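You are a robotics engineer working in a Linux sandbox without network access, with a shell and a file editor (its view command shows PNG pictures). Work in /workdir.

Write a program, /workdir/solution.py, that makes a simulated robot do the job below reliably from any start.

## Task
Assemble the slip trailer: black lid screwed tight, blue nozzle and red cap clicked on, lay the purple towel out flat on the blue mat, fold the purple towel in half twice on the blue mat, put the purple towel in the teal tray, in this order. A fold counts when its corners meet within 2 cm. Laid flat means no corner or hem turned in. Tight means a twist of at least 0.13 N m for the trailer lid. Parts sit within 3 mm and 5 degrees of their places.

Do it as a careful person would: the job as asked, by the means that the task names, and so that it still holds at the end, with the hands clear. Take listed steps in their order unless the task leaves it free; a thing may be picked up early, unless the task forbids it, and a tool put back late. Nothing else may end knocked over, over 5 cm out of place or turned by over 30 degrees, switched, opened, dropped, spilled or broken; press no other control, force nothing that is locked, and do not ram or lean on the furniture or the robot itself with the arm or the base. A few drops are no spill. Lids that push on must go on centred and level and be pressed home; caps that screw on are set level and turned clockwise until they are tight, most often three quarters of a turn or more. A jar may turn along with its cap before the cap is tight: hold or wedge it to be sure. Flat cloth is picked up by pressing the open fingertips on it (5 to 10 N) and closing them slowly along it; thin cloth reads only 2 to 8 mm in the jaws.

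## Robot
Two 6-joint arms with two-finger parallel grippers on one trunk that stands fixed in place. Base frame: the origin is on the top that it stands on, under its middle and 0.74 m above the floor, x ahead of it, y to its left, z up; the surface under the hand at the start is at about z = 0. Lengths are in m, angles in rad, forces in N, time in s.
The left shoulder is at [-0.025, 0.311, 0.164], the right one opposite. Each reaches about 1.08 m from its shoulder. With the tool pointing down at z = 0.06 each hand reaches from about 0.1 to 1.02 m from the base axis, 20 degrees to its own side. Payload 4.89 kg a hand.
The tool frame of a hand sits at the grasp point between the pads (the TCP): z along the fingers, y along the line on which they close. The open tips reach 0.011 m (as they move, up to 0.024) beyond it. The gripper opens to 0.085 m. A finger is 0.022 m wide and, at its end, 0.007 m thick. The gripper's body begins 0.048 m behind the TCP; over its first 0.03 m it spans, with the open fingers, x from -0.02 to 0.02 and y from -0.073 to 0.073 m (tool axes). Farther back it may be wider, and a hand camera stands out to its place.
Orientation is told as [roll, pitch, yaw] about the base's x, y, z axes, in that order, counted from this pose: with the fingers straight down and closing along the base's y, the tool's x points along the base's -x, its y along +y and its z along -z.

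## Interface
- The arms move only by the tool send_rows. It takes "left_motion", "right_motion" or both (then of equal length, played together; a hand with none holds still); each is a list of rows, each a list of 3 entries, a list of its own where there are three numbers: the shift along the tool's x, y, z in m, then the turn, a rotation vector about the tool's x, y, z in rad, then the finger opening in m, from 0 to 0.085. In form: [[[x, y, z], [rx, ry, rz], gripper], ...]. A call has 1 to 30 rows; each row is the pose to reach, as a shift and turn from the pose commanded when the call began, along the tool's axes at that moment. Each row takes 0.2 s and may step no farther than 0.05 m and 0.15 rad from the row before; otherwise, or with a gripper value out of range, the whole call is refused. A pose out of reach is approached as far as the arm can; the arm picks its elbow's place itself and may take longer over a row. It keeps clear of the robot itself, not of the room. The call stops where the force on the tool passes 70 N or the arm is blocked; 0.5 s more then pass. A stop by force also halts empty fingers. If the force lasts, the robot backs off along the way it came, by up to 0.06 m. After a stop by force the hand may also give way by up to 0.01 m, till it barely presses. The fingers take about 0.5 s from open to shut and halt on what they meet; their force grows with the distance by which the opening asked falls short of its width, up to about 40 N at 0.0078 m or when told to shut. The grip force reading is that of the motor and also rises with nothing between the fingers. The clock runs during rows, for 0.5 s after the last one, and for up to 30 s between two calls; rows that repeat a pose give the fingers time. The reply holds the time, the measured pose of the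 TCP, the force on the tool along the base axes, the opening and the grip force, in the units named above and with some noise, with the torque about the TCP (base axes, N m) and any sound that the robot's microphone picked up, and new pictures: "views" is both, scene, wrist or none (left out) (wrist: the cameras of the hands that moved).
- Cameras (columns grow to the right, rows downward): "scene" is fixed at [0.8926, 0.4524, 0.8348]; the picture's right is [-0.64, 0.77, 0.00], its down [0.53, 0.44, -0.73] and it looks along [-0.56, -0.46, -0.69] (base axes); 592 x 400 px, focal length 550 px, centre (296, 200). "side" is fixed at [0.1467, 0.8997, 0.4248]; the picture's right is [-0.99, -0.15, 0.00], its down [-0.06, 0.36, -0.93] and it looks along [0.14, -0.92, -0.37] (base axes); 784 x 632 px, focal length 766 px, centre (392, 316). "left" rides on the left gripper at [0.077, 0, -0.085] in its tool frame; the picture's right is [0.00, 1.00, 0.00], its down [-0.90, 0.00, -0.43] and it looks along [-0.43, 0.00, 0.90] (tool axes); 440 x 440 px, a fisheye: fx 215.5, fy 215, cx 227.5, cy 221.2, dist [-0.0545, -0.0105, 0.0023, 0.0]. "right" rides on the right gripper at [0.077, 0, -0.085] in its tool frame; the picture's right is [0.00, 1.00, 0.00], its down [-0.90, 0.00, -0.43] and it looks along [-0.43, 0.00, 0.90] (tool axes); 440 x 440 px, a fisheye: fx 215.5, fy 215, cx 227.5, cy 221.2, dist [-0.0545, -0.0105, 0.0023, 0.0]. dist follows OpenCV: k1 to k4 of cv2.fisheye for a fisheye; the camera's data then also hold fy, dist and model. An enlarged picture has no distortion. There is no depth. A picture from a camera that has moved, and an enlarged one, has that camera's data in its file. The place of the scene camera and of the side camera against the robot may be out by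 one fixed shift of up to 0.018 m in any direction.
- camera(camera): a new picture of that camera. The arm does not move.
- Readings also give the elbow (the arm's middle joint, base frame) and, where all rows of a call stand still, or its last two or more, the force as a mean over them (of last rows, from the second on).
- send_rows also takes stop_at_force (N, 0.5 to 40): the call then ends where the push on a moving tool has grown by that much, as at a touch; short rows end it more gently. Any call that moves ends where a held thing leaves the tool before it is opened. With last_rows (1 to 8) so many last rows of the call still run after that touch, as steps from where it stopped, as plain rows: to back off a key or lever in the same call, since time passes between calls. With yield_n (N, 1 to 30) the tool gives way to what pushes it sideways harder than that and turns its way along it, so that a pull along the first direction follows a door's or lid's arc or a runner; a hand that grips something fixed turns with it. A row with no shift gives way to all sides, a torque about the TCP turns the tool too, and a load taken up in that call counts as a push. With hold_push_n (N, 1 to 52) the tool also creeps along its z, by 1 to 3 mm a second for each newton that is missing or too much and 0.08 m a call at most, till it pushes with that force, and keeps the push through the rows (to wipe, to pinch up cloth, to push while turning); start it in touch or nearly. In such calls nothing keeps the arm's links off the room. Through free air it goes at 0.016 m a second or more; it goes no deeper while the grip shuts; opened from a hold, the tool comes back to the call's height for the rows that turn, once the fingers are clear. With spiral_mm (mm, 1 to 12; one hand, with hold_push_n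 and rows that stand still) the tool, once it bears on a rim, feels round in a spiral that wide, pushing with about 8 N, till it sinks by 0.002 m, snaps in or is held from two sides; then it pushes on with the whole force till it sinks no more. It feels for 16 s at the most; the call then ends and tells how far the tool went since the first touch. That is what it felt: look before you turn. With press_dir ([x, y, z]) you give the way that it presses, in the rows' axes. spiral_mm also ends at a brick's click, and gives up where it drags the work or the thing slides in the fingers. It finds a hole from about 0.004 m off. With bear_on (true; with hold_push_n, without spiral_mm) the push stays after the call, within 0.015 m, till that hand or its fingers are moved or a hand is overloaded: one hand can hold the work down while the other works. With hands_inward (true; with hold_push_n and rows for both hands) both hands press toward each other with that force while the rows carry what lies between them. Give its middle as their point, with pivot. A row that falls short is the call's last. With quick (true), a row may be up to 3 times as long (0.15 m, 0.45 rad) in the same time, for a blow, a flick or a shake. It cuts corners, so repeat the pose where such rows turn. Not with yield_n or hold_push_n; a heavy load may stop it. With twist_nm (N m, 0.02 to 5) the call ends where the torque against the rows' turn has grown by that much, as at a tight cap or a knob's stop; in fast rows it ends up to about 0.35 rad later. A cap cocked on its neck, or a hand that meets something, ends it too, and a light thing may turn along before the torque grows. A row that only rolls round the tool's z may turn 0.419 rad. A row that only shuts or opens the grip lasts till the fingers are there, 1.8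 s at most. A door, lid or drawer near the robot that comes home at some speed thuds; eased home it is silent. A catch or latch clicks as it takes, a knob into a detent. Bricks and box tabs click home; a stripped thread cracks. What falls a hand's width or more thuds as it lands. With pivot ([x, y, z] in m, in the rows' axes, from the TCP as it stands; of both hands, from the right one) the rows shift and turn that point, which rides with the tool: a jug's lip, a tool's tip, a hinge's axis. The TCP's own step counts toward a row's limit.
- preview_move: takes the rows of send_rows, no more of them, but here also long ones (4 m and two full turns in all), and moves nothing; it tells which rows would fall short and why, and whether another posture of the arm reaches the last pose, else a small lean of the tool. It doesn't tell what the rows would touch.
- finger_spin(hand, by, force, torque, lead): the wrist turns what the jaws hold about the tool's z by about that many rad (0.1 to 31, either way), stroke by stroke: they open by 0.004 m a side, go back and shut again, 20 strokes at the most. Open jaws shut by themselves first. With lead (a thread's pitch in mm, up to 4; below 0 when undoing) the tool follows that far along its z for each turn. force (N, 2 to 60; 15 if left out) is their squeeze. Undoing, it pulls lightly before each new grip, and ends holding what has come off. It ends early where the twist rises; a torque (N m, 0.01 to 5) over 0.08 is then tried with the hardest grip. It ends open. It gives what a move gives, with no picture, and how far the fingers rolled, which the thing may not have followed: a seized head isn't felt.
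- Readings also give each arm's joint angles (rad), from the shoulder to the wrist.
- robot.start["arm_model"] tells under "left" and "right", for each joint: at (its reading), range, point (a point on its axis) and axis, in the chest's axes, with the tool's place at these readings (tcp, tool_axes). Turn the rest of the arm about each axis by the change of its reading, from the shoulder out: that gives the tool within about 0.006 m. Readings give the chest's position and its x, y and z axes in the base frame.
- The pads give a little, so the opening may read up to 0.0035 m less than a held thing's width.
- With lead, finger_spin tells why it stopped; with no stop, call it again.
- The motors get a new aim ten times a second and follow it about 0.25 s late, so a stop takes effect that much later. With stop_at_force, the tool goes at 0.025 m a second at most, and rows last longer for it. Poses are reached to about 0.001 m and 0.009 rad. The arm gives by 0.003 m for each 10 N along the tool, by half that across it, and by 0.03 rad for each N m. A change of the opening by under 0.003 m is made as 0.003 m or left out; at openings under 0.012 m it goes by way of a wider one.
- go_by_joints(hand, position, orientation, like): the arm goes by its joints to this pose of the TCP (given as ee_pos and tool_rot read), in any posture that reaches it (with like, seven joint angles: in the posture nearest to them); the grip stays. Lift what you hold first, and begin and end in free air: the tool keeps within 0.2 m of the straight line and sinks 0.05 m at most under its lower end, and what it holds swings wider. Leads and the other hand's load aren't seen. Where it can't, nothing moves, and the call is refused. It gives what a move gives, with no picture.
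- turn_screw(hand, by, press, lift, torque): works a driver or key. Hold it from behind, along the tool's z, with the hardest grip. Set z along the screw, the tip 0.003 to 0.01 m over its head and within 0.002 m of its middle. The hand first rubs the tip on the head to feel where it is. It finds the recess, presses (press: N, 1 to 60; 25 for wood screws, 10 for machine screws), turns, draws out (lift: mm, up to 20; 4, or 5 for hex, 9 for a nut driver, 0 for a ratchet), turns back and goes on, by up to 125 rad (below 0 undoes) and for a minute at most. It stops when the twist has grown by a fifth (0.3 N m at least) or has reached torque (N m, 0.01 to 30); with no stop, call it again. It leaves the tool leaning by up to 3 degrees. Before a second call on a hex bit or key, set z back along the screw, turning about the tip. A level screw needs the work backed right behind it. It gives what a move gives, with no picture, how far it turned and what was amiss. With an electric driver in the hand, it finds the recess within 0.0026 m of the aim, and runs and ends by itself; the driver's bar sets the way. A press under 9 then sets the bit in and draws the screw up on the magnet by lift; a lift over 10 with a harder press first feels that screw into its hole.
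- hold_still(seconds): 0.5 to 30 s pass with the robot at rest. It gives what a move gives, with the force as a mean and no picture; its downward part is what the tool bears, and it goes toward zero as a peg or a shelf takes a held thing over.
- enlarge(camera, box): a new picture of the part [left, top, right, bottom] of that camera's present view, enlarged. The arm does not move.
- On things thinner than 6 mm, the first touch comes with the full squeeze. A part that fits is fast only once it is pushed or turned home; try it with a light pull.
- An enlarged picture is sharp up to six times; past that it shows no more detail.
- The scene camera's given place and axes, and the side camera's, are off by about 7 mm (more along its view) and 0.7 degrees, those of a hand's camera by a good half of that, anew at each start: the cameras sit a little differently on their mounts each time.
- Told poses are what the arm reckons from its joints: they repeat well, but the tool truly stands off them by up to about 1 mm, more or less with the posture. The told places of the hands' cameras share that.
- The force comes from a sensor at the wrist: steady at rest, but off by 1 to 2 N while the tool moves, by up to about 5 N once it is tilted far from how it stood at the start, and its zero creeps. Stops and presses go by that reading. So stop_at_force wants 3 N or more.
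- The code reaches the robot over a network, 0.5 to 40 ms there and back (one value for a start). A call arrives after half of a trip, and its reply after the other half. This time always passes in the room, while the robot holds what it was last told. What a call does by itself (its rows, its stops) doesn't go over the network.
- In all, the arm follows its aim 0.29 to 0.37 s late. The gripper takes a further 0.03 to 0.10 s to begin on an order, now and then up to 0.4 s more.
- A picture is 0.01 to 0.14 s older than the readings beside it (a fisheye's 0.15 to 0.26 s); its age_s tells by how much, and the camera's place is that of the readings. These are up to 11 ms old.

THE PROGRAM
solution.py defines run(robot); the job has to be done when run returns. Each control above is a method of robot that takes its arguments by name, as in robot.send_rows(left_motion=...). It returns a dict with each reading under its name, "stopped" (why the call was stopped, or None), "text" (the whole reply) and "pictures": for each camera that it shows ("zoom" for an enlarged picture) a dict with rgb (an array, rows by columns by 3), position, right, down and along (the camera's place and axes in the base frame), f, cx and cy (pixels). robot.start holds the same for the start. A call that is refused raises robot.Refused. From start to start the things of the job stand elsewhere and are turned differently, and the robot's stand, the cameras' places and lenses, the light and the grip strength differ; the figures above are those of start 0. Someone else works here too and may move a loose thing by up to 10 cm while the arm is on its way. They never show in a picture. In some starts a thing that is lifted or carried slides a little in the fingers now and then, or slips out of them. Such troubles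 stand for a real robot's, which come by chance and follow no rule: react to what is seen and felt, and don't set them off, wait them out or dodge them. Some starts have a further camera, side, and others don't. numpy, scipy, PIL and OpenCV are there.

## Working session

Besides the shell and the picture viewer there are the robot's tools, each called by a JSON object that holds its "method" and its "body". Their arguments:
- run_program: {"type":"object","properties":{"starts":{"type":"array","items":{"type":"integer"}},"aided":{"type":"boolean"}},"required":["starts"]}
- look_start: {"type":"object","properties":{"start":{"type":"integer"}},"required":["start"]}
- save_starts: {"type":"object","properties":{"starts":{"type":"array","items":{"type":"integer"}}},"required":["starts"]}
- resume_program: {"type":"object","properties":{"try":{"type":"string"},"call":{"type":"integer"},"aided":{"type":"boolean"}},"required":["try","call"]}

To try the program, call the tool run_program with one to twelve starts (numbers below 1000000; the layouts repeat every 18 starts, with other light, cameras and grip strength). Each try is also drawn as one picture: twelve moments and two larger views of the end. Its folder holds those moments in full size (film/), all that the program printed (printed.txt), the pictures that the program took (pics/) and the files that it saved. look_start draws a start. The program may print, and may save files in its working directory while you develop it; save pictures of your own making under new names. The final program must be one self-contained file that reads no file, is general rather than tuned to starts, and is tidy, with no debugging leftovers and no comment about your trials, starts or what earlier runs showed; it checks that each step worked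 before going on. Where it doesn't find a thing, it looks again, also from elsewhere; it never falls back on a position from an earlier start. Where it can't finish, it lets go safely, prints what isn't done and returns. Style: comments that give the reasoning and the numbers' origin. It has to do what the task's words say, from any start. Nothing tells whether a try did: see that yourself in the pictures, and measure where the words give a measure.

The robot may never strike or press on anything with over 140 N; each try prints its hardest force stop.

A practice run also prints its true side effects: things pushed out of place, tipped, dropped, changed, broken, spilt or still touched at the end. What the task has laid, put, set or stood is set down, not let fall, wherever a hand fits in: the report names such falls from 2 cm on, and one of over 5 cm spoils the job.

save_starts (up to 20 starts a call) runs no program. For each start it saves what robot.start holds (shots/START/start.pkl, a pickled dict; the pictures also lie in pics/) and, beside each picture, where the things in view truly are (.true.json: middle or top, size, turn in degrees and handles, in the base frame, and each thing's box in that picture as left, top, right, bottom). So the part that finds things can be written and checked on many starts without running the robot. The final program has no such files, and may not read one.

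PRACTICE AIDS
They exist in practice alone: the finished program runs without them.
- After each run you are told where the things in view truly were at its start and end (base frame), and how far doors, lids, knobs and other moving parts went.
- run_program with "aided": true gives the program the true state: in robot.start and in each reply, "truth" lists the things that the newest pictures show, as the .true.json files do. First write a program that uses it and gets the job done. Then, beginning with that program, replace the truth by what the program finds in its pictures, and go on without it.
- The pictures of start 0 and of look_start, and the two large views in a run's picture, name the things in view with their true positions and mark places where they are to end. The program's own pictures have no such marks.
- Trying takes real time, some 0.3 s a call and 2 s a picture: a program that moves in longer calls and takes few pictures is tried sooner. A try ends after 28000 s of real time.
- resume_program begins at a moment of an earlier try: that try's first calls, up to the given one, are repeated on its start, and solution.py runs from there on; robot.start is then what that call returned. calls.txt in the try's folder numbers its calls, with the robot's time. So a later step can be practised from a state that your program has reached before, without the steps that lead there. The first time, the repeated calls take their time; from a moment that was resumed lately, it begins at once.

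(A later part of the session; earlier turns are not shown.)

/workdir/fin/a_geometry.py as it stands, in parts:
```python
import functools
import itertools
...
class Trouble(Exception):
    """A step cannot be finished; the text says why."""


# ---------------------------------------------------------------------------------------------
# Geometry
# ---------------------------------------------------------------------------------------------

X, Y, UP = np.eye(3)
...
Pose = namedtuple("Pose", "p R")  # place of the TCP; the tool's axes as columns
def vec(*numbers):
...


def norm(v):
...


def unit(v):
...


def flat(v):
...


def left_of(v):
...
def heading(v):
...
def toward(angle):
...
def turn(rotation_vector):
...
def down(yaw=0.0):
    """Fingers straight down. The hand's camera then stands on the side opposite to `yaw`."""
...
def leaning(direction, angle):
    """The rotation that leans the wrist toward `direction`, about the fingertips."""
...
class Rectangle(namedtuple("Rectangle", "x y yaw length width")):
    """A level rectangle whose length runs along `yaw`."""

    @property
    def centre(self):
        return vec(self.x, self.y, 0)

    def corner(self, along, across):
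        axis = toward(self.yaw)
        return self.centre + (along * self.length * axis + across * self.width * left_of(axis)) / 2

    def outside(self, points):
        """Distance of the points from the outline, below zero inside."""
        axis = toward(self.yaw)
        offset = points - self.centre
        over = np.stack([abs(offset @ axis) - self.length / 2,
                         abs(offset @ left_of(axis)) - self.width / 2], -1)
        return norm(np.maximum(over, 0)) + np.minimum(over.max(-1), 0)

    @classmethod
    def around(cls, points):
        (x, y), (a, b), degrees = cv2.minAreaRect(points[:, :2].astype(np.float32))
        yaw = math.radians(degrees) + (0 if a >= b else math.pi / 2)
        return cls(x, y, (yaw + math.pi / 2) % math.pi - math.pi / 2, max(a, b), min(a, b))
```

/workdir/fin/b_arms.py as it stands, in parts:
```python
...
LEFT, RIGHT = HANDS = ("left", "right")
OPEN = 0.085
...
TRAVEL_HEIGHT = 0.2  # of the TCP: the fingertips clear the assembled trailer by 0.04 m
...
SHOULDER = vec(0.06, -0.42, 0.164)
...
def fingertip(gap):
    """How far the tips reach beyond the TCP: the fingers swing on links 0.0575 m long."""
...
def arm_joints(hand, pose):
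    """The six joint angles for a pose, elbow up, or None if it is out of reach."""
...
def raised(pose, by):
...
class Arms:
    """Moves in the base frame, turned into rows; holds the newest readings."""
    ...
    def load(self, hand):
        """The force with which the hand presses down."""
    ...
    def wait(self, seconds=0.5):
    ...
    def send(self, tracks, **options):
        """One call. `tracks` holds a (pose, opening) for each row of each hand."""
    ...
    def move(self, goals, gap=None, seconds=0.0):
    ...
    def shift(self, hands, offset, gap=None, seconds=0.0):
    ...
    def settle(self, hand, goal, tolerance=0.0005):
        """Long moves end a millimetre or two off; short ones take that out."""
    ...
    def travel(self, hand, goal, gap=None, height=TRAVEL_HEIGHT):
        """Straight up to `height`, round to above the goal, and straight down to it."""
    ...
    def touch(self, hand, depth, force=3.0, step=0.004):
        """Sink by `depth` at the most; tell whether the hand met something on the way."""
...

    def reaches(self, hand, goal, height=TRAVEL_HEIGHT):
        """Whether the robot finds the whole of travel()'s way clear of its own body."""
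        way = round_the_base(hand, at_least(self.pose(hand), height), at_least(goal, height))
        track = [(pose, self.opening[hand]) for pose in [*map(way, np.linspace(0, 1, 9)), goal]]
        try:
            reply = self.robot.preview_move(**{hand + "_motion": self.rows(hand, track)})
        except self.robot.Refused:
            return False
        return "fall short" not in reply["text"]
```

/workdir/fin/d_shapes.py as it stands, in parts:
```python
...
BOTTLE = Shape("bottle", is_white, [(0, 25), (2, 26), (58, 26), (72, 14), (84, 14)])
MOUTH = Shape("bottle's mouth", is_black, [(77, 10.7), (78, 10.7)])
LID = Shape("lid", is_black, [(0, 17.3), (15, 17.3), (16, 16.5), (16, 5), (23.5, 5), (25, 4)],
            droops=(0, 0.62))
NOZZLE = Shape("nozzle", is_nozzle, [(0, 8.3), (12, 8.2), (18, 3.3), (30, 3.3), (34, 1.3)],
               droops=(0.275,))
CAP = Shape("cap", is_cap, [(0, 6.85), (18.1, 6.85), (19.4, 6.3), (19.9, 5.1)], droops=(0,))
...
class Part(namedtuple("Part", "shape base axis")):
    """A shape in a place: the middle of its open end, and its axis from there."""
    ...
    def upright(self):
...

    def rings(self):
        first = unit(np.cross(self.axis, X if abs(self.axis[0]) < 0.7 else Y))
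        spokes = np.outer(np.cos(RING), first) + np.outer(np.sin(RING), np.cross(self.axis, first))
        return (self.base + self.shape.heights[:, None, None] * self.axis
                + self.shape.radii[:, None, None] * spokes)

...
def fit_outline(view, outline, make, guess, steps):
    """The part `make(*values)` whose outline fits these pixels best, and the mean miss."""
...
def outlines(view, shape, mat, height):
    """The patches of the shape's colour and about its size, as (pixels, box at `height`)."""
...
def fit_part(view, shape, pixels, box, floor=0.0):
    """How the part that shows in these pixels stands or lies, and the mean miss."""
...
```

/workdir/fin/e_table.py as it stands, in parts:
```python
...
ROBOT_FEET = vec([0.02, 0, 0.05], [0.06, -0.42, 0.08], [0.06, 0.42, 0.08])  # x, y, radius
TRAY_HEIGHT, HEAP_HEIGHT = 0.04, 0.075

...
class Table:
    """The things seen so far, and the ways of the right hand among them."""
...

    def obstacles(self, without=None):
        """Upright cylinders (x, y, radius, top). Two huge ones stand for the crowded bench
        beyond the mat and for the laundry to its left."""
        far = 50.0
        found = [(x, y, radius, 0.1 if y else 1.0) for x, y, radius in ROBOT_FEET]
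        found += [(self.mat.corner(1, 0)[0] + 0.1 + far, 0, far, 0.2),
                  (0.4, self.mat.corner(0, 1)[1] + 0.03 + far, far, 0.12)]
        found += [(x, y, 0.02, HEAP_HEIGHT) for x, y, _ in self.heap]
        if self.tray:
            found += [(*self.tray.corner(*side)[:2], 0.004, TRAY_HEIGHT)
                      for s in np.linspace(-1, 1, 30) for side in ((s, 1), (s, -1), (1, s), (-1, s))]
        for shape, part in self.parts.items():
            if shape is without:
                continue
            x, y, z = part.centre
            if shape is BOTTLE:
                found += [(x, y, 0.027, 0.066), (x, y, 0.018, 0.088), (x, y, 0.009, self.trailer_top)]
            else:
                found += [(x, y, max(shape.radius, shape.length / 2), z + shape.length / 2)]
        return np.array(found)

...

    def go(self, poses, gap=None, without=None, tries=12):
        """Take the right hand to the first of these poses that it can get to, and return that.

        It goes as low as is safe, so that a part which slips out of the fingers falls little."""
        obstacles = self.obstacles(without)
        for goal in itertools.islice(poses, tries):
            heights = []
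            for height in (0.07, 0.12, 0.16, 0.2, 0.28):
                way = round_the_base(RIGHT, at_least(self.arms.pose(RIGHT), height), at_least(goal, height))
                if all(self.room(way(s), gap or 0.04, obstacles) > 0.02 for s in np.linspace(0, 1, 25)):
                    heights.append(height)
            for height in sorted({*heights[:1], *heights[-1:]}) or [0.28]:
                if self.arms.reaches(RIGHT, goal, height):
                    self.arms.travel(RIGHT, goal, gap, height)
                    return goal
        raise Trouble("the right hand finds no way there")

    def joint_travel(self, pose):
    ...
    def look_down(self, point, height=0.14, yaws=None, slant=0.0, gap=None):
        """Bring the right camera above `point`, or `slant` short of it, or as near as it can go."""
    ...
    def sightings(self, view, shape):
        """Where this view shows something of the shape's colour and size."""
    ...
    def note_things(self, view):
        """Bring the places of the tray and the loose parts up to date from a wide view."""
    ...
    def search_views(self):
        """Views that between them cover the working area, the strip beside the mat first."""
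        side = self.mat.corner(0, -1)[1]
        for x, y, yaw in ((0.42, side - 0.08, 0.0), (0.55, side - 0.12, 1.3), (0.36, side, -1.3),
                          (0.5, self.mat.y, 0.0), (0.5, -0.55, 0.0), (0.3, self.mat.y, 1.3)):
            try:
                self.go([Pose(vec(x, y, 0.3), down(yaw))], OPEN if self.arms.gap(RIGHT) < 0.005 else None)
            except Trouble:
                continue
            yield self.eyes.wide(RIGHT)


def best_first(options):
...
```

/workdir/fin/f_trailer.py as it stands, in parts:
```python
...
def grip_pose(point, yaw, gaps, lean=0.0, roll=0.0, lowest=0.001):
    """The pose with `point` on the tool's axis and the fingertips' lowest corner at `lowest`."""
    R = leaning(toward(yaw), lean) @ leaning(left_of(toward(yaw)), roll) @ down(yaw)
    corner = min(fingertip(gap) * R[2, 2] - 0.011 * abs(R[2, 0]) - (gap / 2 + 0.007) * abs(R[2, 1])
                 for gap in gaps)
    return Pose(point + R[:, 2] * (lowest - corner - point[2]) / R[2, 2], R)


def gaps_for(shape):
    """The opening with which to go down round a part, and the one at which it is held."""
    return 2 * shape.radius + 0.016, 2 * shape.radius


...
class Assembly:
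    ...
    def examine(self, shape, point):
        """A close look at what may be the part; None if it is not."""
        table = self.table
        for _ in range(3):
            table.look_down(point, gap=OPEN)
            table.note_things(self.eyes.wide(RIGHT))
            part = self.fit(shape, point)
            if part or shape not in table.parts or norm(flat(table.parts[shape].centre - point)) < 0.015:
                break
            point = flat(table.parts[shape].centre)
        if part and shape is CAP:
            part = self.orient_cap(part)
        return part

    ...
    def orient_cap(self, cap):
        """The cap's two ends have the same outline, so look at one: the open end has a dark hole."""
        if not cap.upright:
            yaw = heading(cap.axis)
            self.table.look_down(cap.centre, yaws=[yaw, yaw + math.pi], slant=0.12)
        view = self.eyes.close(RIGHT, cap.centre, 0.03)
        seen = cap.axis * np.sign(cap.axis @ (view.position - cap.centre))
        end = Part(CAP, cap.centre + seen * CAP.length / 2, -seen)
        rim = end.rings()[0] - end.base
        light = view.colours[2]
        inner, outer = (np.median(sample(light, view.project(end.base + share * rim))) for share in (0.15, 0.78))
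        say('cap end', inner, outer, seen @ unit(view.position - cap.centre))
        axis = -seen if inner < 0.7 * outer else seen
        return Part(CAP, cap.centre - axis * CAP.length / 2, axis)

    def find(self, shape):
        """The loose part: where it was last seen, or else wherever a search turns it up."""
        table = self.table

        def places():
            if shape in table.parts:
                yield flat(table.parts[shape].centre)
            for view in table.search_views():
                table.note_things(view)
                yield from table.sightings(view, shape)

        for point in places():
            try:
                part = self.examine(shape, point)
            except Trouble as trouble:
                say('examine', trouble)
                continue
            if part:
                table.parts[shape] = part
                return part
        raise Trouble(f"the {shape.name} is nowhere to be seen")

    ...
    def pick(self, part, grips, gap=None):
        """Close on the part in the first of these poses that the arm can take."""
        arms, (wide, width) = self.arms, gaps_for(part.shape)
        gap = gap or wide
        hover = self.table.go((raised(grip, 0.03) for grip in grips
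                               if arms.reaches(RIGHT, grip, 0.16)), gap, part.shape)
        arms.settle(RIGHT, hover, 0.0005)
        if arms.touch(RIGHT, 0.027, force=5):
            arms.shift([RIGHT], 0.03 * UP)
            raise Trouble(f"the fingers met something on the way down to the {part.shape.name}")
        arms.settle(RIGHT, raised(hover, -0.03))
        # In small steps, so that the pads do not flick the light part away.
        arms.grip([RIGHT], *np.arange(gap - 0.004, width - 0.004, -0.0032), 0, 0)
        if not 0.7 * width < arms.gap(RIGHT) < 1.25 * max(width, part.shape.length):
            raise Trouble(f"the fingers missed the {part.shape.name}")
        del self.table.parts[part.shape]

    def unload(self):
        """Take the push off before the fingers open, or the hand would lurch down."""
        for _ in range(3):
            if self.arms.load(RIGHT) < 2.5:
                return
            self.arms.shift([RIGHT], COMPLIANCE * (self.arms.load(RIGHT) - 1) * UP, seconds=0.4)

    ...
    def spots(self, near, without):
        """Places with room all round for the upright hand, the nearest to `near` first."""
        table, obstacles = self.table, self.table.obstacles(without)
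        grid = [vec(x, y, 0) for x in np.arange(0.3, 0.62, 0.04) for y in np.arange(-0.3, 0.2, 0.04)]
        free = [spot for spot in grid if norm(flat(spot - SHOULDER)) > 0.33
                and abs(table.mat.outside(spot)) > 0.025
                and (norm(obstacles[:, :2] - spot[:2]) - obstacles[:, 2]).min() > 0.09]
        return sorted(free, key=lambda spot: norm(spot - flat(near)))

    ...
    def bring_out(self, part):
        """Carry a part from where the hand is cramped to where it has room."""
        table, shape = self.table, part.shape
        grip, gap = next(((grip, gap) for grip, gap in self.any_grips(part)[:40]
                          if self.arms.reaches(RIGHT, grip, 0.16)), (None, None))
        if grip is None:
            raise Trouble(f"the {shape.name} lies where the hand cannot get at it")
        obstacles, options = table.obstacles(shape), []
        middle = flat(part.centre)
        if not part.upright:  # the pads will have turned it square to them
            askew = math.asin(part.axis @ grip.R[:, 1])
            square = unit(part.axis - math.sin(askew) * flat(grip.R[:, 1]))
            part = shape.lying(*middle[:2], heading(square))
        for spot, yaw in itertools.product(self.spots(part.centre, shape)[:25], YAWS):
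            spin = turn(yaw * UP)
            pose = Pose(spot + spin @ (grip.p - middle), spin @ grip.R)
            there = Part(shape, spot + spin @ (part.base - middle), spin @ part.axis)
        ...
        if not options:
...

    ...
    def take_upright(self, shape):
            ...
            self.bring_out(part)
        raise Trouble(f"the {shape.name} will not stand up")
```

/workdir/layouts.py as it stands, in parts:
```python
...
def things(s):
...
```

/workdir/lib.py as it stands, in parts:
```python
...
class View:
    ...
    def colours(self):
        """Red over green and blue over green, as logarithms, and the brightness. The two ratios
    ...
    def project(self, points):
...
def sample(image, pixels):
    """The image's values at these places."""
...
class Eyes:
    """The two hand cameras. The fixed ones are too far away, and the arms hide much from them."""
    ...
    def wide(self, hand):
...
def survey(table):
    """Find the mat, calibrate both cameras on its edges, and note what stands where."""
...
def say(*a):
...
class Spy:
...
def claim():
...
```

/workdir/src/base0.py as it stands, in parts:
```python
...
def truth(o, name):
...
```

```bash
cd /workdir && sed -i 's/droops=(0, 0.62))/droops=(0, 0.95))/' fin/d_shapes.py && git init -q 2>/dev/null; mv fin/f_trailer.py src/f_trailer_old.py; cat > fin/f_parts.py <<'E'
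# ---------------------------------------------------------------------------------------------
# Finding and handling the loose parts
# ---------------------------------------------------------------------------------------------

# Where an upright part is gripped: the height of the fingertips over its foot, and its width there.
# The bottle is taken at the neck, or at the lid once that is on.
GRIP = {BOTTLE: (0.074, 0.035), LID: (0.003, 0.035), NOZZLE: (0.005, 0.0166), CAP: (0.008, 0.0137)}
PLAY = 0.016  # by which the fingers are wider than a part while they go down round it
COMPLIANCE = 0.00047  # m by which arm and pads give for each newton along the tool

# Standing a part up: it is picked with the wrist leaning toward its closed end, and put down with
# the wrist leaning 70 degrees the other way, where the gripper's body is 12 mm from the table.
# That leaves it 12 to 19 degrees from upright, and it topples only from 35 degrees on.
PICK_LEAN = {LID: -0.14, NOZZLE: -0.30, CAP: -0.14}
PICK_STATION = {LID: 0.012, NOZZLE: 0.012, CAP: 0.015}  # of the pads' middle, from the open end
STAND_LEAN = math.radians(70)

YAWS = np.radians(np.arange(0, 360, 15))


def grip_pose(point, yaw, gaps, lean=0.0, roll=0.0, lowest=0.001):
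    """The pose with `point` on the tool's axis and the fingertips' lowest corner at `lowest`."""
    R = leaning(toward(yaw), lean) @ leaning(left_of(toward(yaw)), roll) @ down(yaw)
    corner = min(fingertip(gap) * R[2, 2] - 0.011 * abs(R[2, 0]) - (gap / 2 + 0.007) * abs(R[2, 1])
                 for gap in gaps)
    return Pose(point + R[:, 2] * (lowest - corner - point[2]) / R[2, 2], R)


def gaps_for(shape):
    """The opening with which to go down round a part, and the one at which it is held."""
    return GRIP[shape][1] + PLAY, GRIP[shape][1]


def upright_grip(part, yaw, lean=0.0):
    height = part.base[2] + GRIP[part.shape][0]
    return grip_pose(flat(part.base) + (height + 0.008) * UP, yaw, gaps_for(part.shape), lean,
                     lowest=height)


def stand_up_grips(part):
    """A part on its head can be taken from any side; it takes two turns to come upright."""
    shape = part.shape
    yaws = YAWS if part.axis[2] < -0.95 else [heading(-part.axis)]
    lean = PICK_LEAN[shape] if part.axis[2] > -0.5 else -0.3
    return [grip_pose(part.base + PICK_STATION[shape] * part.axis, yaw, gaps_for(shape), lean,
                      lowest=part.floor + 0.001) for yaw in yaws]


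class Handler:
    """The right hand's work with loose parts."""

    def __init__(self, table):
        self.table, self.arms, self.eyes = table, table.arms, table.eyes
        self.held = None  # (part, pose of the hand), both as they were at the pick

    # -- looking --

    def examine(self, shape, point):
        """A close look at what may be the part; None if it is not."""
        table = self.table
        for _ in range(3):
            table.look_down(point, gap=OPEN)
            table.note_things(self.eyes.wide(RIGHT))
            part = self.fit(shape, point)
            if part:
                return self.orient_cap(part) if shape is CAP else part
            if shape not in table.parts or norm(flat(table.parts[shape].centre - point)) < 0.015:
                return None
            point = flat(table.parts[shape].centre)  # it has been moved meanwhile
        return None

    def fit(self, shape, point):
        view = self.eyes.close(RIGHT, flat(point) + 0.01 * UP, 0.045, wait=False)
        fits = [fit_part(view, shape, pixels, box, self.table.floor_at(box.centre))[0]
                for pixels, box in outlines(view, shape, self.table.mat, 0.01)]
        part, miss = min(fits, key=lambda fit: fit[1], default=(None, 1))
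        say('fit', shape.name, part and (part.centre, part.axis), miss)
        # The right shape misses by about 0.2 mm, a wrong one by 1.5 mm or more.
        return part if miss < 0.0008 else None

    def orient_cap(self, cap):
        """The cap's two ends have the same outline, so look at one: the open end has a dark hole."""
        if not cap.upright:
            yaw = heading(cap.axis)
            self.table.look_down(cap.centre, yaws=[yaw, yaw + math.pi], slant=0.12)
        view = self.eyes.close(RIGHT, cap.centre, 0.03)
        seen = cap.axis * np.sign(cap.axis @ (view.position - cap.centre))
        end = Part(CAP, cap.centre + seen * CAP.length / 2, -seen)
        rim = end.rings()[0] - end.base
        light = view.colours[2]
        inner, outer = (np.median(sample(light, view.project(end.base + share * rim)))
                        for share in (0.15, 0.78))
        say('cap end', inner, outer, seen @ unit(view.position - cap.centre))
        axis = -seen if inner < 0.75 * outer else seen
        return Part(CAP, cap.centre - axis * CAP.length / 2, axis)

    def find(self, shape):
        """The loose part, from a close look at each place where it may be."""
        for point in self.table.places(shape):
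            try:
                part = self.examine(shape, point)
            except OutOfReach:
                continue
            if part:
                self.table.parts[shape] = part
                return part
        raise Trouble(f"the {shape.name} is nowhere to be seen")

    # -- picking up and putting down --

    def pick(self, part, grips, gap=None):
        """Close on the part in the first of these poses that the arm can take."""
        arms, (wide, width) = self.arms, gaps_for(part.shape)
        gap = gap or wide
        hover = self.table.go((raised(grip, 0.03) for grip in grips), gap, part.shape, deeper=0.03)
        arms.settle(RIGHT, hover, 0.001)
        if arms.touch(RIGHT, arms.pose(RIGHT).p[2] - hover.p[2] + 0.027, force=5):
            raise Trouble(f"the fingers met something on the way down to the {part.shape.name}")
        arms.settle(RIGHT, raised(hover, -0.03))
        self.close(part.shape, gap)
        self.held = part, arms.pose(RIGHT)
        self.table.parts.pop(part.shape, None)

    def close(self, shape, gap):
        """In small steps, so that the pads do not flick a light part away."""
        width = GRIP[shape][1]
        self.arms.grip([RIGHT], *np.arange(gap - 0.004, width - 0.004, -0.0032), 0, 0)
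        if not 0.7 * width < self.arms.gap(RIGHT) < width + 0.01:
            raise Trouble(f"the fingers missed the {shape.name}")

    def unload(self):
        """Take the push off before the fingers open, or the hand would lurch down."""
        for _ in range(3):
            if self.arms.load(RIGHT) < 2.5:
                return
            self.arms.shift([RIGHT], COMPLIANCE * (self.arms.load(RIGHT) - 1) * UP, seconds=0.4)

    def let_go(self):
        self.unload()
        self.arms.grip([RIGHT], *(self.arms.gap(RIGHT) + vec(0.003, 0.006, 0.01, PLAY, PLAY)))
        self.held = None

    def withdraw(self):
        now = self.arms.pose(RIGHT)
        self.arms.move({RIGHT: Pose(now.p - 0.045 * now.R[:, 2] + 0.005 * UP, now.R)}, seconds=1.0)

    def put_down(self, options):
        """Set the held part on the table in the first (pose, part there) that can be reached."""
        arms, hovers = self.arms, [raised(pose, 0.025) for pose, _ in options]
        hover = self.table.go(hovers, deeper=0.02)
        there = next(there for (_, there), other in zip(options, hovers) if other is hover)
        arms.touch(RIGHT, 0.034, step=0.002)
        self.table.parts[there.shape] = there
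        self.let_go()
        self.withdraw()

    def spots(self, near, obstacles):
        """Places with room all round for the upright hand, the nearest to `near` first."""
        grid = [vec(x, y, 0) for x in np.arange(0.3, 0.62, 0.04) for y in np.arange(-0.3, 0.2, 0.04)]
        free = [spot for spot in grid if norm(flat(spot - SHOULDER)) > 0.33
                and abs(self.table.mat.outside(spot)) > 0.025 and not self.table.floor_at(spot)
                and (norm(obstacles[:, :2] - spot[:2]) - obstacles[:, 2]).min() > 0.09]
        return sorted(free, key=lambda spot: norm(spot - flat(near)))

    def effort(self, grip, pose):
        """A measure of the way from one pose to another, to choose the shortest."""
        return abs(arm_joints(RIGHT, pose) - arm_joints(RIGHT, grip)).max() + 3 * norm(pose.p - grip.p)

    def roomy_grips(self, part, grips, margin, obstacles=None):
        """Those of the grips that leave the hand this margin, the roomy and near ones first."""
        table = self.table
        obstacles = table.obstacles(part.shape) if obstacles is None else obstacles
        rooms = [table.room(grip, gaps_for(part.shape)[0], obstacles) for grip in grips]
        return best_first([(0.2 * table.joint_travel(grip) - 100 * min(room, 0.03), grip)
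                           for room, grip in zip(rooms, grips) if room > margin])

    def stand_up(self, part):
        table, shape = self.table, part.shape
        obstacles, gaps = table.obstacles(shape), gaps_for(shape)
        self.pick(part, self.roomy_grips(part, stand_up_grips(part), 0.012))
        options = []
        for spot, yaw in itertools.product(self.spots(part.centre, obstacles), YAWS):
            pose = grip_pose(spot + 0.011 * UP, yaw, gaps, STAND_LEAN)
            if table.room(pose, gaps[0], obstacles) > 0.025:
                there = shape.standing(*(pose.p + pose.R[:, 2] * fingertip(gaps[1]))[:2])
                options.append((self.effort(self.held[1], pose), (pose, there)))
        self.put_down(best_first(options))

    def pick_anyhow(self, part):
        """Pick a part where the hand is cramped, in a grip that only has to carry it."""
        shape, options = part.shape, []
        obstacles, (wide, width) = self.table.obstacles(shape), gaps_for(shape)
        leans = (0, -0.3, 0.3, -0.55, 0.55)
        if abs(part.axis[2]) > 0.95:
            standing = shape.standing(*part.base[:2], part.floor)
            grips = [(abs(lean), upright_grip(standing, yaw, lean), wide) for yaw in YAWS for lean in leans]
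        else:
            # Gripped askew, a round part turns in between the pads by itself.
            grips, thick = [], shape.heights[1]
            for end, skew, lean, roll in itertools.product((0, math.pi), (0, -0.3, 0.3, -0.55, 0.55),
                                                           leans, (0, -0.15, 0.15)):
                yaw = heading(part.axis) + end + skew
                gap = width + 0.012 + thick * abs(math.sin(skew))
                point = part.base + thick / 2 * part.axis - 0.01 * lean * toward(yaw)
                grips.append((abs(lean) + 1.5 * abs(skew) + 3 * abs(roll),
                              grip_pose(point, yaw, (gap, width), lean, roll, part.floor + 0.001), gap))
        for cost, pose, gap in grips:
            room = self.table.room(pose, gap, obstacles)
            if room > 0.002:
                cost += 0.03 * self.table.joint_travel(pose) - 50 * min(room, 0.015)
                options.append((cost, (pose, gap)))
        for grip, gap in best_first(options)[:30]:
            with contextlib.suppress(OutOfReach):
                square = unit(part.axis - (part.axis @ grip.R[:, 1]) * flat(grip.R[:, 1]))
                return self.pick(Part(shape, part.centre - square * shape.length / 2, square), [grip], gap)
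        raise Trouble(f"the {shape.name} lies where the hand cannot get at it")

    def set_aside(self):
        """Put the held part down as it was taken, at a place where the hand has room."""
        table, (part, grip) = self.table, self.held
        obstacles, options = table.obstacles(), []
        foot = flat(part.centre) + part.floor * UP
        for spot, yaw in itertools.product(self.spots(self.arms.pose(RIGHT).p, obstacles)[:25], YAWS):
            spin = turn(yaw * UP)
            pose = Pose(spot + spin @ (grip.p - foot), spin @ grip.R)
            there = Part(part.shape, spot + spin @ (part.base - foot), spin @ part.axis)
            if table.room(pose, gaps_for(part.shape)[0], obstacles) > 0.02 and (
                    abs(part.axis[2]) > 0.95 or self.roomy_grips(there, stand_up_grips(there), 0.025, obstacles)):
                options.append((self.effort(grip, pose), (pose, there)))
        self.put_down(best_first(options))

    def take_upright(self, shape):
        """Get the part into the upright hand, open end down."""
        for _ in range(6):
            part = self.find(shape)
            try:
                if part.upright:
                    return self.pick(part, self.roomy_grips(part, [upright_grip(part, yaw) for yaw in YAWS], 0.008))
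                self.stand_up(part)
            except OutOfReach:
                if not self.held:
                    self.pick_anyhow(part)
                self.set_aside()
        raise Trouble(f"the {shape.name} will not stand up")

    def free_hand(self):
        """After a mishap: set down what the fingers still hold, and take them clear."""
        self.arms.wait()
        if self.held and self.arms.gap(RIGHT) > 0.005:
            if self.held[0].shape is not BOTTLE:
                return self.set_aside()
            self.arms.touch(RIGHT, 0.012, step=0.002)
        self.let_go()
        self.withdraw()


E
cat > fin/g_trailer.py <<'E'
# ---------------------------------------------------------------------------------------------
# Assembling the slip trailer
# ---------------------------------------------------------------------------------------------

# Heights of each part's open end over the table: level with the top of what it goes onto, and home.
MEETS = {LID: 0.084, NOZZLE: 0.095, CAP: 0.120}
HOME = {LID: 0.070, NOZZLE: 0.086, CAP: 0.104}
ON_THREAD = 0.075  # the lid when it rests on the thread, 10.4 rad from tight at a pitch of 3 mm
STROKE = 5.7  # of the wrist, within its range
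TIGHT = 0.18  # N m: the 0.13 asked for, and a margin for the reading's noise


def upright_at(point, roll):
    """The upright tool at this point, with the last joint at this angle."""
    joints = arm_joints(RIGHT, Pose(point, down()))
    return Pose(point, down(0.0 if joints is None else joints[5] - roll))


class Assembly(Handler):
    def __init__(self, table):
        super().__init__(table)
        self.lid_on = False

    # -- the bottle --

    def find_bottle(self):
        """The bottle's axis to a few tenths of a millimetre, from straight above its dark mouth or
        its lid: seen from there, an error in height makes none in place."""
        table = self.table
        shape, floor = (LID, HOME[LID]) if self.lid_on else (MOUTH, 0.0)
        for point in table.places(BOTTLE):
            for _ in range(4):
                table.look_down(point, table.trailer_top + 0.055)
                view = self.eyes.close(RIGHT, point + 0.08 * UP, 0.04)
                fits = [fit_outline(view, pixels, lambda x, y: shape.standing(x, y, floor), box[:2], (0.001,) * 2)
                        for pixels, box in outlines(view, shape, table.mat, 0.08)]
                part, miss = min(fits, key=lambda fit: fit[1], default=(None, 1))
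                say('bottle', part and part.base, miss, 'nadir', view.position)
                seen = [flat(part.base)] if miss < 0.0012 else table.sightings(self.eyes.wide(RIGHT), BOTTLE)
                if not seen:
                    break
                last, point = point, min(seen, key=lambda place: norm(place - point))
                table.parts[BOTTLE] = BOTTLE.standing(*point[:2])
                if miss < 0.0012 and norm(point - last) < 0.006:
                    return point
        raise Trouble("the bottle is nowhere to be seen")

    def workable(self, point, margin=0.004):
        """Whether the upright hand can turn all round over a bottle at this point."""
        obstacles = self.table.obstacles(BOTTLE)
        return all(self.table.room(upright_at(point + 0.093 * UP, roll), 0.05, obstacles) > margin
                   for roll in np.linspace(-STROKE / 2, STROKE / 2, 20))

    def shift_bottle(self, suits):
        """Move the bottle to the nearest place that suits. It skims the table, so that it would
        stay on its foot if it slipped."""
        table, arms = self.table, self.arms
        start = self.find_bottle()
        self.pick_anyhow(table.parts[BOTTLE])
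        grip, obstacles = arms.pose(RIGHT), table.obstacles()
        for distance, yaw in itertools.product(np.arange(0.0, 0.3, 0.01), YAWS):
            way = np.linspace(0, distance, 8)[:, None] * toward(yaw)
            beside = norm((start + way)[:, None, :2] - obstacles[:, :2]) - obstacles[:, 2] - BOTTLE.radius
            if (beside.min() > min(0.008, beside[0].min() - 1e-6) and suits(start + way[-1])
                    and all(table.room(Pose(grip.p + step, grip.R), 0.05, obstacles) > 0 for step in way)):
                table.parts[BOTTLE] = BOTTLE.standing(*(start + way[-1])[:2])
                arms.shift([RIGHT], 0.006 * UP)
                arms.shift([RIGHT], way[-1], seconds=1 + 10 * distance)
                arms.touch(RIGHT, 0.012, step=0.002)
                self.let_go()
                return self.withdraw()
        raise Trouble("there is no free place for the bottle")

    # -- putting the parts on --

    def bring_over(self, shape):
        """Take the part and hold it 10 mm above its place; return the bottle's axis."""
        arms = self.arms
        self.take_upright(shape)
        axis = self.find_bottle()
        if not self.workable(axis):
            raise Trouble("the bottle stands where the hand has no room")
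        roll = np.clip(arm_joints(RIGHT, arms.pose(RIGHT))[5], -2.4, 2.4)
        R = upright_at(axis + 0.1 * UP, -STROKE / 2 if shape is LID else roll).R
        hover = Pose(axis + INJECT.get(shape.name, 0 * X) + (MEETS[shape] + 0.01) * UP - R @ self.in_hand(), R)
        arms.travel(RIGHT, hover, height=arms.pose(RIGHT).p[2])
        arms.settle(RIGHT, hover, 0.0003)
        return axis

    def in_hand(self):
        """The held part's open end in the tool frame. The pads centre it along their own line."""
        part, grip = self.held
        return grip.R.T @ (part.base - grip.p) * vec(1, 0, 1)

    def height(self):
        """Of the held part's open end, unless it has slid in the fingers."""
        pose = self.arms.pose(RIGHT)
        return (pose.p + pose.R @ self.in_hand())[2]

    def sink_to(self, height, force):
        return self.arms.touch(RIGHT, self.height() - height, force, step=0.002 if force < 10 else 0.001)

    def feel_round(self):
        """Let a part that bears on a rim find its way in; tell how far it sank."""
        before = self.height()
        self.arms.send({RIGHT: [(self.arms.pose(RIGHT), 0)] * 2}, hold_push_n=8, spiral_mm=5)
        self.unload()
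        return before - self.height()

    def regrip(self, shape, axis, roll):
        """Take hold of a part that sits on the trailer, at the height where it will be home."""
        part = shape.standing(*axis[:2], HOME[shape])
        self.pick(part, [upright_at(upright_grip(part, 0).p + 0.002 * UP, roll)])

    def start_lid(self):
        arms = self.arms
        axis = self.bring_over(LID)
        if not self.sink_to(ON_THREAD - 0.006, 4):
            raise Trouble("the lid did not meet the bottle's neck")
        say('LID touch', self.height())
        if self.height() > (MEETS[LID] + ON_THREAD) / 2 and self.feel_round() > 0.005:
            # It is on the neck, but may sit off the tool's axis. Turning would drag the bottle.
            self.let_go()
            self.lid_on = True
            return self.withdraw()
        before, yaw = self.height(), arms.pose(RIGHT).R
        turned = arm_joints(RIGHT, arms.pose(RIGHT))[5]
        stopped = arms.roll(RIGHT, STROKE, 0.25, hold_push_n=15, twist_nm=TIGHT)
        say('LID sank', before - self.height(), stopped)
        # On the thread a stroke draws it down by 2.7 mm; on the rim, or cocked, it stays up.
        if stopped or before - self.height() < 0.0014:
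            arms.roll(RIGHT, turned - arm_joints(RIGHT, arms.pose(RIGHT))[5], 0.25, hold_push_n=10)
            self.unload()
            raise Trouble("the lid did not take the thread")
        self.lid_on = True

    def screw_lid(self):
        """Pressed onto the table with 40 N, the bottle holds still against more than 0.2 N m."""
        arms = self.arms
        if not self.lid_on:
            self.start_lid()
        self.table.trailer_top = ON_THREAD + LID.length
        for push in (40, 40, 50, 50):
            if self.held:
                held = self.held
                self.let_go()
                arms.roll(RIGHT, -STROKE / 2 - arm_joints(RIGHT, arms.pose(RIGHT))[5])
                self.close(LID, arms.opening[RIGHT] - 0.006)
                self.held = held
            else:
                self.regrip(LID, self.find_bottle(), -STROKE / 2)
            if arms.roll(RIGHT, STROKE - 0.3, 0.25, hold_push_n=push, twist_nm=TIGHT):
                # A slow, short turn more gives a steady reading of the twist that the lid bears.
                arms.roll(RIGHT, 0.3, 0.1, hold_push_n=push, twist_nm=0.35)
            say('LID twist', arms.reply["right_torque"], self.height())
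            if arms.reply["right_torque"][2] > 0.16:
                return
        raise Trouble("the lid did not come tight")

    def sits(self, shape, axis):
        """Whether the right camera, as it stands, shows the part on the trailer."""
        part = shape.standing(*axis[:2], HOME[shape])
        view = self.eyes.close(RIGHT, part.centre, 0.035)
        rings = part.rings()[:2]
        inside = (rings + rings.mean(axis=(0, 1))) / 2
        share = sample(shape.colour(view, self.table.mat), view.project(inside)).mean()
        say('sits', shape.name, share)
        return share > 0.5

    def click_on(self, shape):
        """Both parts snap home at about 12 N, and slide in the fingers from 24 N on."""
        arms = self.arms
        axis = self.find_bottle() if self.pressed is shape else None
        if axis is not None and self.sits(shape, axis):
            self.regrip(shape, axis, 0.0)
        else:
            self.bring_over(shape)
        snaps, self.pressed = arms.snaps, shape
        for _ in range(2):
            if not self.sink_to(HOME[shape] - 0.004, 4):
                raise Trouble(f"the {shape.name} did not meet the trailer")
            say('PRESS touch', self.height())
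            self.sink_to(HOME[shape] - 20 * COMPLIANCE - 0.004, 18)
            say('PRESS end', self.height(), arms.snaps - snaps)
            if arms.snaps > snaps:
                return
            self.feel_round()
            if arms.snaps > snaps:
                return
        if self.height() < MEETS[shape] - 0.006:  # far enough on to stay there by itself
            self.held = None
        raise Trouble(f"the {shape.name} did not click on")

    def add(self, shape):
        table = self.table
        if BOTTLE in table.parts and not self.workable(table.parts[BOTTLE].base):
            self.shift_bottle(lambda place: self.workable(place, 0.012))
        if shape is LID:
            self.screw_lid()
        else:
            self.click_on(shape)
        self.let_go()
        # Pressing pushes the bottle a few millimetres along; it now stands under the hand.
        axis = flat(self.arms.pose(RIGHT).p)
        table.parts[BOTTLE], table.trailer_top = BOTTLE.standing(*axis[:2]), HOME[shape] + shape.length
        self.withdraw()
        if shape is not LID and not self.sits(shape, axis):
            raise Trouble(f"the {shape.name} did not stay on")


E
python3 - <<'E'
s=open('/workdir/fin/g_trailer.py').read()
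s=s.replace("        self.lid_on = False\n","        self.lid_on = False\n        self.pressed = None  # the part last pressed on, which a failed try may have left there\n")
s=s.replace("        axis = self.bring_over(LID)\n","        self.bring_over(LID)\n").replace("before, yaw = self.height(), arms.pose(RIGHT).R","before = self.height()").replace('''; return the bottle's axis."""''','''."""''').replace("        arms.settle(RIGHT, hover, 0.0003)\n        return axis\n","        arms.settle(RIGHT, hover, 0.0003)\n")
open('/workdir/fin/g_trailer.py','w').write(s)
s=open('/workdir/fin/a_geometry.py').read()
s=s.replace('import functools','import contextlib\nimport functools').replace('''the text says why."""
''','''the text says why."""


class OutOfReach(Trouble):
    """No way was found to a pose, and nothing has moved."""
''')
open('/workdir/fin/a_geometry.py','w').write(s)
s=open('/workdir/fin/d_shapes.py').read()
s=s.replace('''    def rings(self):''','''    @property
    def floor(self):
        return self.rings()[..., 2].min()

    def rings(self):''')
open('/workdir/fin/d_shapes.py','w').write(s)
s=open('/workdir/fin/b_arms.py').read()
s=s.replace('''    def reaches(self, hand, goal, height=TRAVEL_HEIGHT):
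        """Whether the robot finds the whole of travel()'s way clear of its own body."""''','''    def reaches(self, hand, goal, height=TRAVEL_HEIGHT, deeper=0.0):
        """Whether the robot finds travel()'s way, and a bit deeper, clear of its own body."""''')
s=s.replace('''        track = [(pose, self.opening[hand]) for pose in [*map(way, np.linspace(0, 1, 9)), goal]]
''','''        poses = [*map(way, np.linspace(0, 1, 9)), raised(goal, -deeper)]
        track = [(pose, self.opening[hand]) for pose in poses]
''')
open('/workdir/fin/b_arms.py','w').write(s)
s=open('/workdir/fin/e_table.py').read()
s=s.replace("def go(self, poses, gap=None, without=None, tries=12):","def go(self, poses, gap=None, without=None, deeper=0.0):").replace("itertools.islice(poses, tries)","itertools.islice(poses, 12)").replace("self.arms.reaches(RIGHT, goal, height):","self.arms.reaches(RIGHT, goal, height, deeper):").replace('raise Trouble("the right hand finds no way there")','raise OutOfReach("the right hand finds no way there")')
s=s.replace("            except Trouble:\n                continue\n            yield self.eyes.wide(RIGHT)\n",'''            except OutOfReach:
                continue
            yield self.eyes.wide(RIGHT)

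    def places(self, shape):
        """Where a part may be: where it was last seen, then wherever a search turns it up."""
        if shape in self.parts:
            yield flat(self.parts[shape].centre)
        for view in self.search_views():
            self.note_things(view)
            yield from self.sightings(view, shape)
''')
s=s.replace("TRAY_HEIGHT, HEAP_HEIGHT = 0.04, 0.075","TRAY_HEIGHT, TRAY_FLOOR, HEAP_HEIGHT = 0.04, 0.004, 0.075")
s=s.replace('''    def obstacles(self, without=None):''','''    def floor_at(self, point):
        return TRAY_FLOOR if self.tray and self.tray.outside(point) < 0 else 0.0

    def obstacles(self, without=None):''')
open('/workdir/fin/e_table.py','w').write(s)
E
cat > exp/f3.py <<'E'
INJECT={}
def tr(r,*names):
    return [(n[-6:],r.truth[n]['centre'],r.truth[n]['tilt']) for n in names if n in r.truth]
NAME={LID:'trailer lid',NOZZLE:'trailer nozzle',CAP:'nozzle cap',BOTTLE:'slip trailer bottle'}
def run(robot):
    r=Spy(robot); a=Arms(r); e=Eyes(a); T=Table(a,e); A=Assembly(T); v=claim()
    try:
        survey(T); say('SURVEY',T.mat,T.tray,{s.name:p.centre for s,p in T.parts.items()},e.mount); say(list(a.reply))
        for shape in (LID,NOZZLE,CAP):
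            r.tag=shape.name; INJECT[shape.name]=1e-3*vec(*v,0)
            for k in range(4):
                try: A.add(shape); break
                except Trouble as t:
                    print('TROUBLE',r.n,t); say('TROUBLE',t); INJECT.clear(); A.free_hand()
            print(shape.name,'t',a.reply['time'],r.n,tr(r,NAME[shape],NAME[BOTTLE]))
    except Exception: print(traceback.format_exc()[-700:])
E
./b.sh exp/f3.py '[[0,0],[2,0],[0,-3],[-2,2],[0,0],[0,0]]'; python3 - <<'E'
from off import *
import json
class R: start=pickle.load(open('shots/0/start.pkl','rb'))
for s in range(18):
    tr={}
    for f in glob.glob('shots/%d/pics/*.true.json'%s):
        j=json.load(open(f)); j=j if isinstance(j,list) else j.get('things',j)
        for t in j: tr[t['name']]=t
    a=Arms(R); T=Table(a,None); m=tr['blue mat']['centre'] if 'blue mat' in tr else None
    if m is None: c=tr['purple towel']['centre']; m=[c[0]+.12,c[1]-.047]
    T.mat=Rectangle(m[0],m[1],0,.48,.55); t=tr['teal tray']; T.tray=Rectangle(*t['centre'][:2],math.radians(t['yaw']),.29,.23)
    A=Assembly(T); b=flat(vec(*tr['slip trailer bottle']['centre']))
    ob=T.obstacles(BOTTLE)
    print(s,b[:2],round(T.mat.outside(b),3),A.workable(b),round(min(T.room(upright_at(b+0.093*UP,q),0.05,ob) for q in np.linspace(-2.85,2.85,20)),3),end=' | ')
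E
```

```text
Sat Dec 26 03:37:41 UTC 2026Traceback (most recent call last):
  File "<stdin>", line 9, in <module>
KeyError: 'centre'
```

```bash
cd /workdir && cat layouts.py | head -20; python3 -c "
import json;j=json.load(open('shots/0/pics/000_scene.true.json'));print(str(j)[:900])"
```

```text
import json,glob
def things(s):
    T={}
    for f in sorted(glob.glob(f'/workdir/shots/{s}/pics/*.true.json')):
        d=json.load(open(f)); d=d if isinstance(d,list) else d.get('things',d)
        for t in d:
            if t['name'] not in T or 'centre' in t: T[t['name']]=t
    return T
if __name__=='__main__':
  for s in range(18):
    T=things(s)
    g=lambda n:'%.2f,%.2f'%tuple((T[n].get('centre') or T[n].get('top'))[:2]) if n in T else None
    print(s,'mat',g('blue mat'),'bot',g('slip trailer bottle'),'lid',g('trailer lid'),'noz',g('trailer nozzle'),'cap',g('nozzle cap'),'tray',g('teal tray'))
{'time_s': 0.0, 'things': [{'name': 'slip trailer bottle', 'centre': [0.543, -0.162, 0.042], 'size': [0.052, 0.052, 0.084], 'yaw': 14.0, 'tilt': 0, 'foot_top_z': [0.0, 0.084], 'box': [146, 236, 178, 281]}, {'name': 'trailer lid', 'centre': [0.409, -0.198, 0.013], 'size': [0.035, 0.035, 0.025], 'yaw': -108.0, 'tilt': 0, 'foot_top_z': [0.0, 0.025], 'box': [192, 212, 210, 229]}, {'name': 'trailer nozzle', 'centre': [0.233, -0.135, 0.007], 'size': [0.018, 0.018, 0.034], 'yaw': -75.0, 'tilt': 107, 'foot_top_z': [-0.007, 0.021], 'box': [272, 186, 287, 194]}, {'name': 'nozzle cap', 'centre': [0.278, -0.233, 0.008], 'size': [0.015, 0.015, 0.02], 'yaw': 59.0, 'tilt': 90, 'foot_top_z': [0.0, 0.015], 'box': [229, 176, 237, 186]}, {'name': 'purple towel', 'centre': [0.3, 0.172, 0.021], 'corners': [[0.402, 0.115, 0.003], [0.369, 0.257, 0.012], [0.239, 0.245, 0.012], [0.239, 0.075, 0.003]],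 'top_z': 0
```

```bash
cd /workdir && cat >> off.py <<'E'
from layouts import things
def world(s):
    class R: start=pickle.load(open('/workdir/shots/%d/start.pkl'%s,'rb'))
    tr=things(s); g=lambda n: vec(*(tr[n].get('centre') or tr[n]['top']))
    T=Table(Arms(R),None); m=g('blue mat') if 'blue mat' in tr else g('purple towel')+vec(.12,-.047,0)
    T.mat=Rectangle(m[0],m[1],0,.48,.55); T.tray=Rectangle(*g('teal tray')[:2],math.radians(tr['teal tray']['yaw']),.29,.23)
    return T,g
E
python3 - <<'E'
from off import *
for s in range(18):
    T,g=world(s); A=Assembly(T); b=flat(g('slip trailer bottle'))
    ob=T.obstacles(BOTTLE)
    print(s,b[:2],'mat',T.mat[:2],'off',round(T.mat.outside(b),3),A.workable(b),round(min(T.room(upright_at(b+0.093*UP,q),0.05,ob) for q in np.linspace(-2.85,2.85,20)),3),'tray',np.round(T.tray[:3],2))
E
```

```text
0 [ 0.543 -0.162] mat (np.float64(0.42), np.float64(0.125)) off 0.012 True 0.07 tray [ 0.49 -0.38  0.09]
1 [ 0.511 -0.189] mat (np.float64(0.37), np.float64(0.125)) off 0.039 True 0.053 tray [ 0.42 -0.41  0.26]
2 [ 0.579 -0.176] mat (np.float64(0.42), np.float64(0.125)) off 0.026 True 0.057 tray [ 0.45 -0.4   0.24]
3 [ 0.501 -0.186] mat (np.float64(0.42), np.float64(0.125)) off 0.036 True 0.048 tray [ 0.42 -0.4   0.23]
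4 [ 0.427 -0.225] mat (np.float64(0.37), np.float64(0.075)) off 0.025 True 0.085 tray [ 0.36 -0.45 -0.19]
5 [ 0.235 -0.223] mat (np.float64(0.37), np.float64(0.075)) off 0.023 True 0.079 tray [ 0.34 -0.44  0.1 ]
6 [ 0.625 -0.283] mat (np.float64(0.42), np.float64(0.025)) off 0.033 True 0.038 tray [ 0.34 -0.5   0.33]
7 [ 0.562 -0.212] mat (np.float64(0.42), np.float64(0.075)) off 0.012 True 0.098 tray [ 0.36 -0.43 -0.19]
8 [ 0.584 -0.116] mat (np.float64(0.42), np.float64(0.175)) off 0.016 True 0.075 tray [ 0.53 -0.34 -0.45]
9 [ 0.577 -0.177] mat (np.float64(0.42), np.float64(0.125)) off 0.027 True 0.067 tray [ 0.41 -0.39  0.03]
10 [ 0.557 -0.267] mat (np.float64(0.37), np.float64(0.025)) off 0.017 True 0.055 tray [ 0.32 -0.5  -0.12]
11 [ 0.305 -0.176] mat (np.float64(0.42), np.float64(0.125)) off 0.026 True 0.09 tray [ 0.5  -0.4   0.05]
12 [ 0.412 -0.202] mat (np.float64(0.37), np.float64(0.075)) off 0.002 True 0.069 tray [ 0.46 -0.42 -0.03]
13 [ 0.547 -0.265] mat (np.float64(0.37), np.float64(0.025)) off 0.015 True 0.065 tray [ 0.31 -0.5  -1.55]
14 [ 0.384 -0.231] mat (np.float64(0.37), np.float64(0.075)) off 0.031 True 0.074 tray [ 0.41 -0.45 -0.07]
15 [ 0.119 -0.085] mat (np.float64(0.37), np.float64(0.175)) off 0.011 False -0.02 tray [ 0.32 -0.35  0.17]
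16 [ 0.53  -0.169] mat (np.float64(0.42), np.float64(0.125)) off 0.019 True 0.098 tray [ 0.33 -0.4  -0.07]
17 [ 0.583 -0.319] mat (np.float64(0.42), np.float64(0.025)) off 0.069 True 0.058 tray [ 0.37 -0.48  0.07]
```

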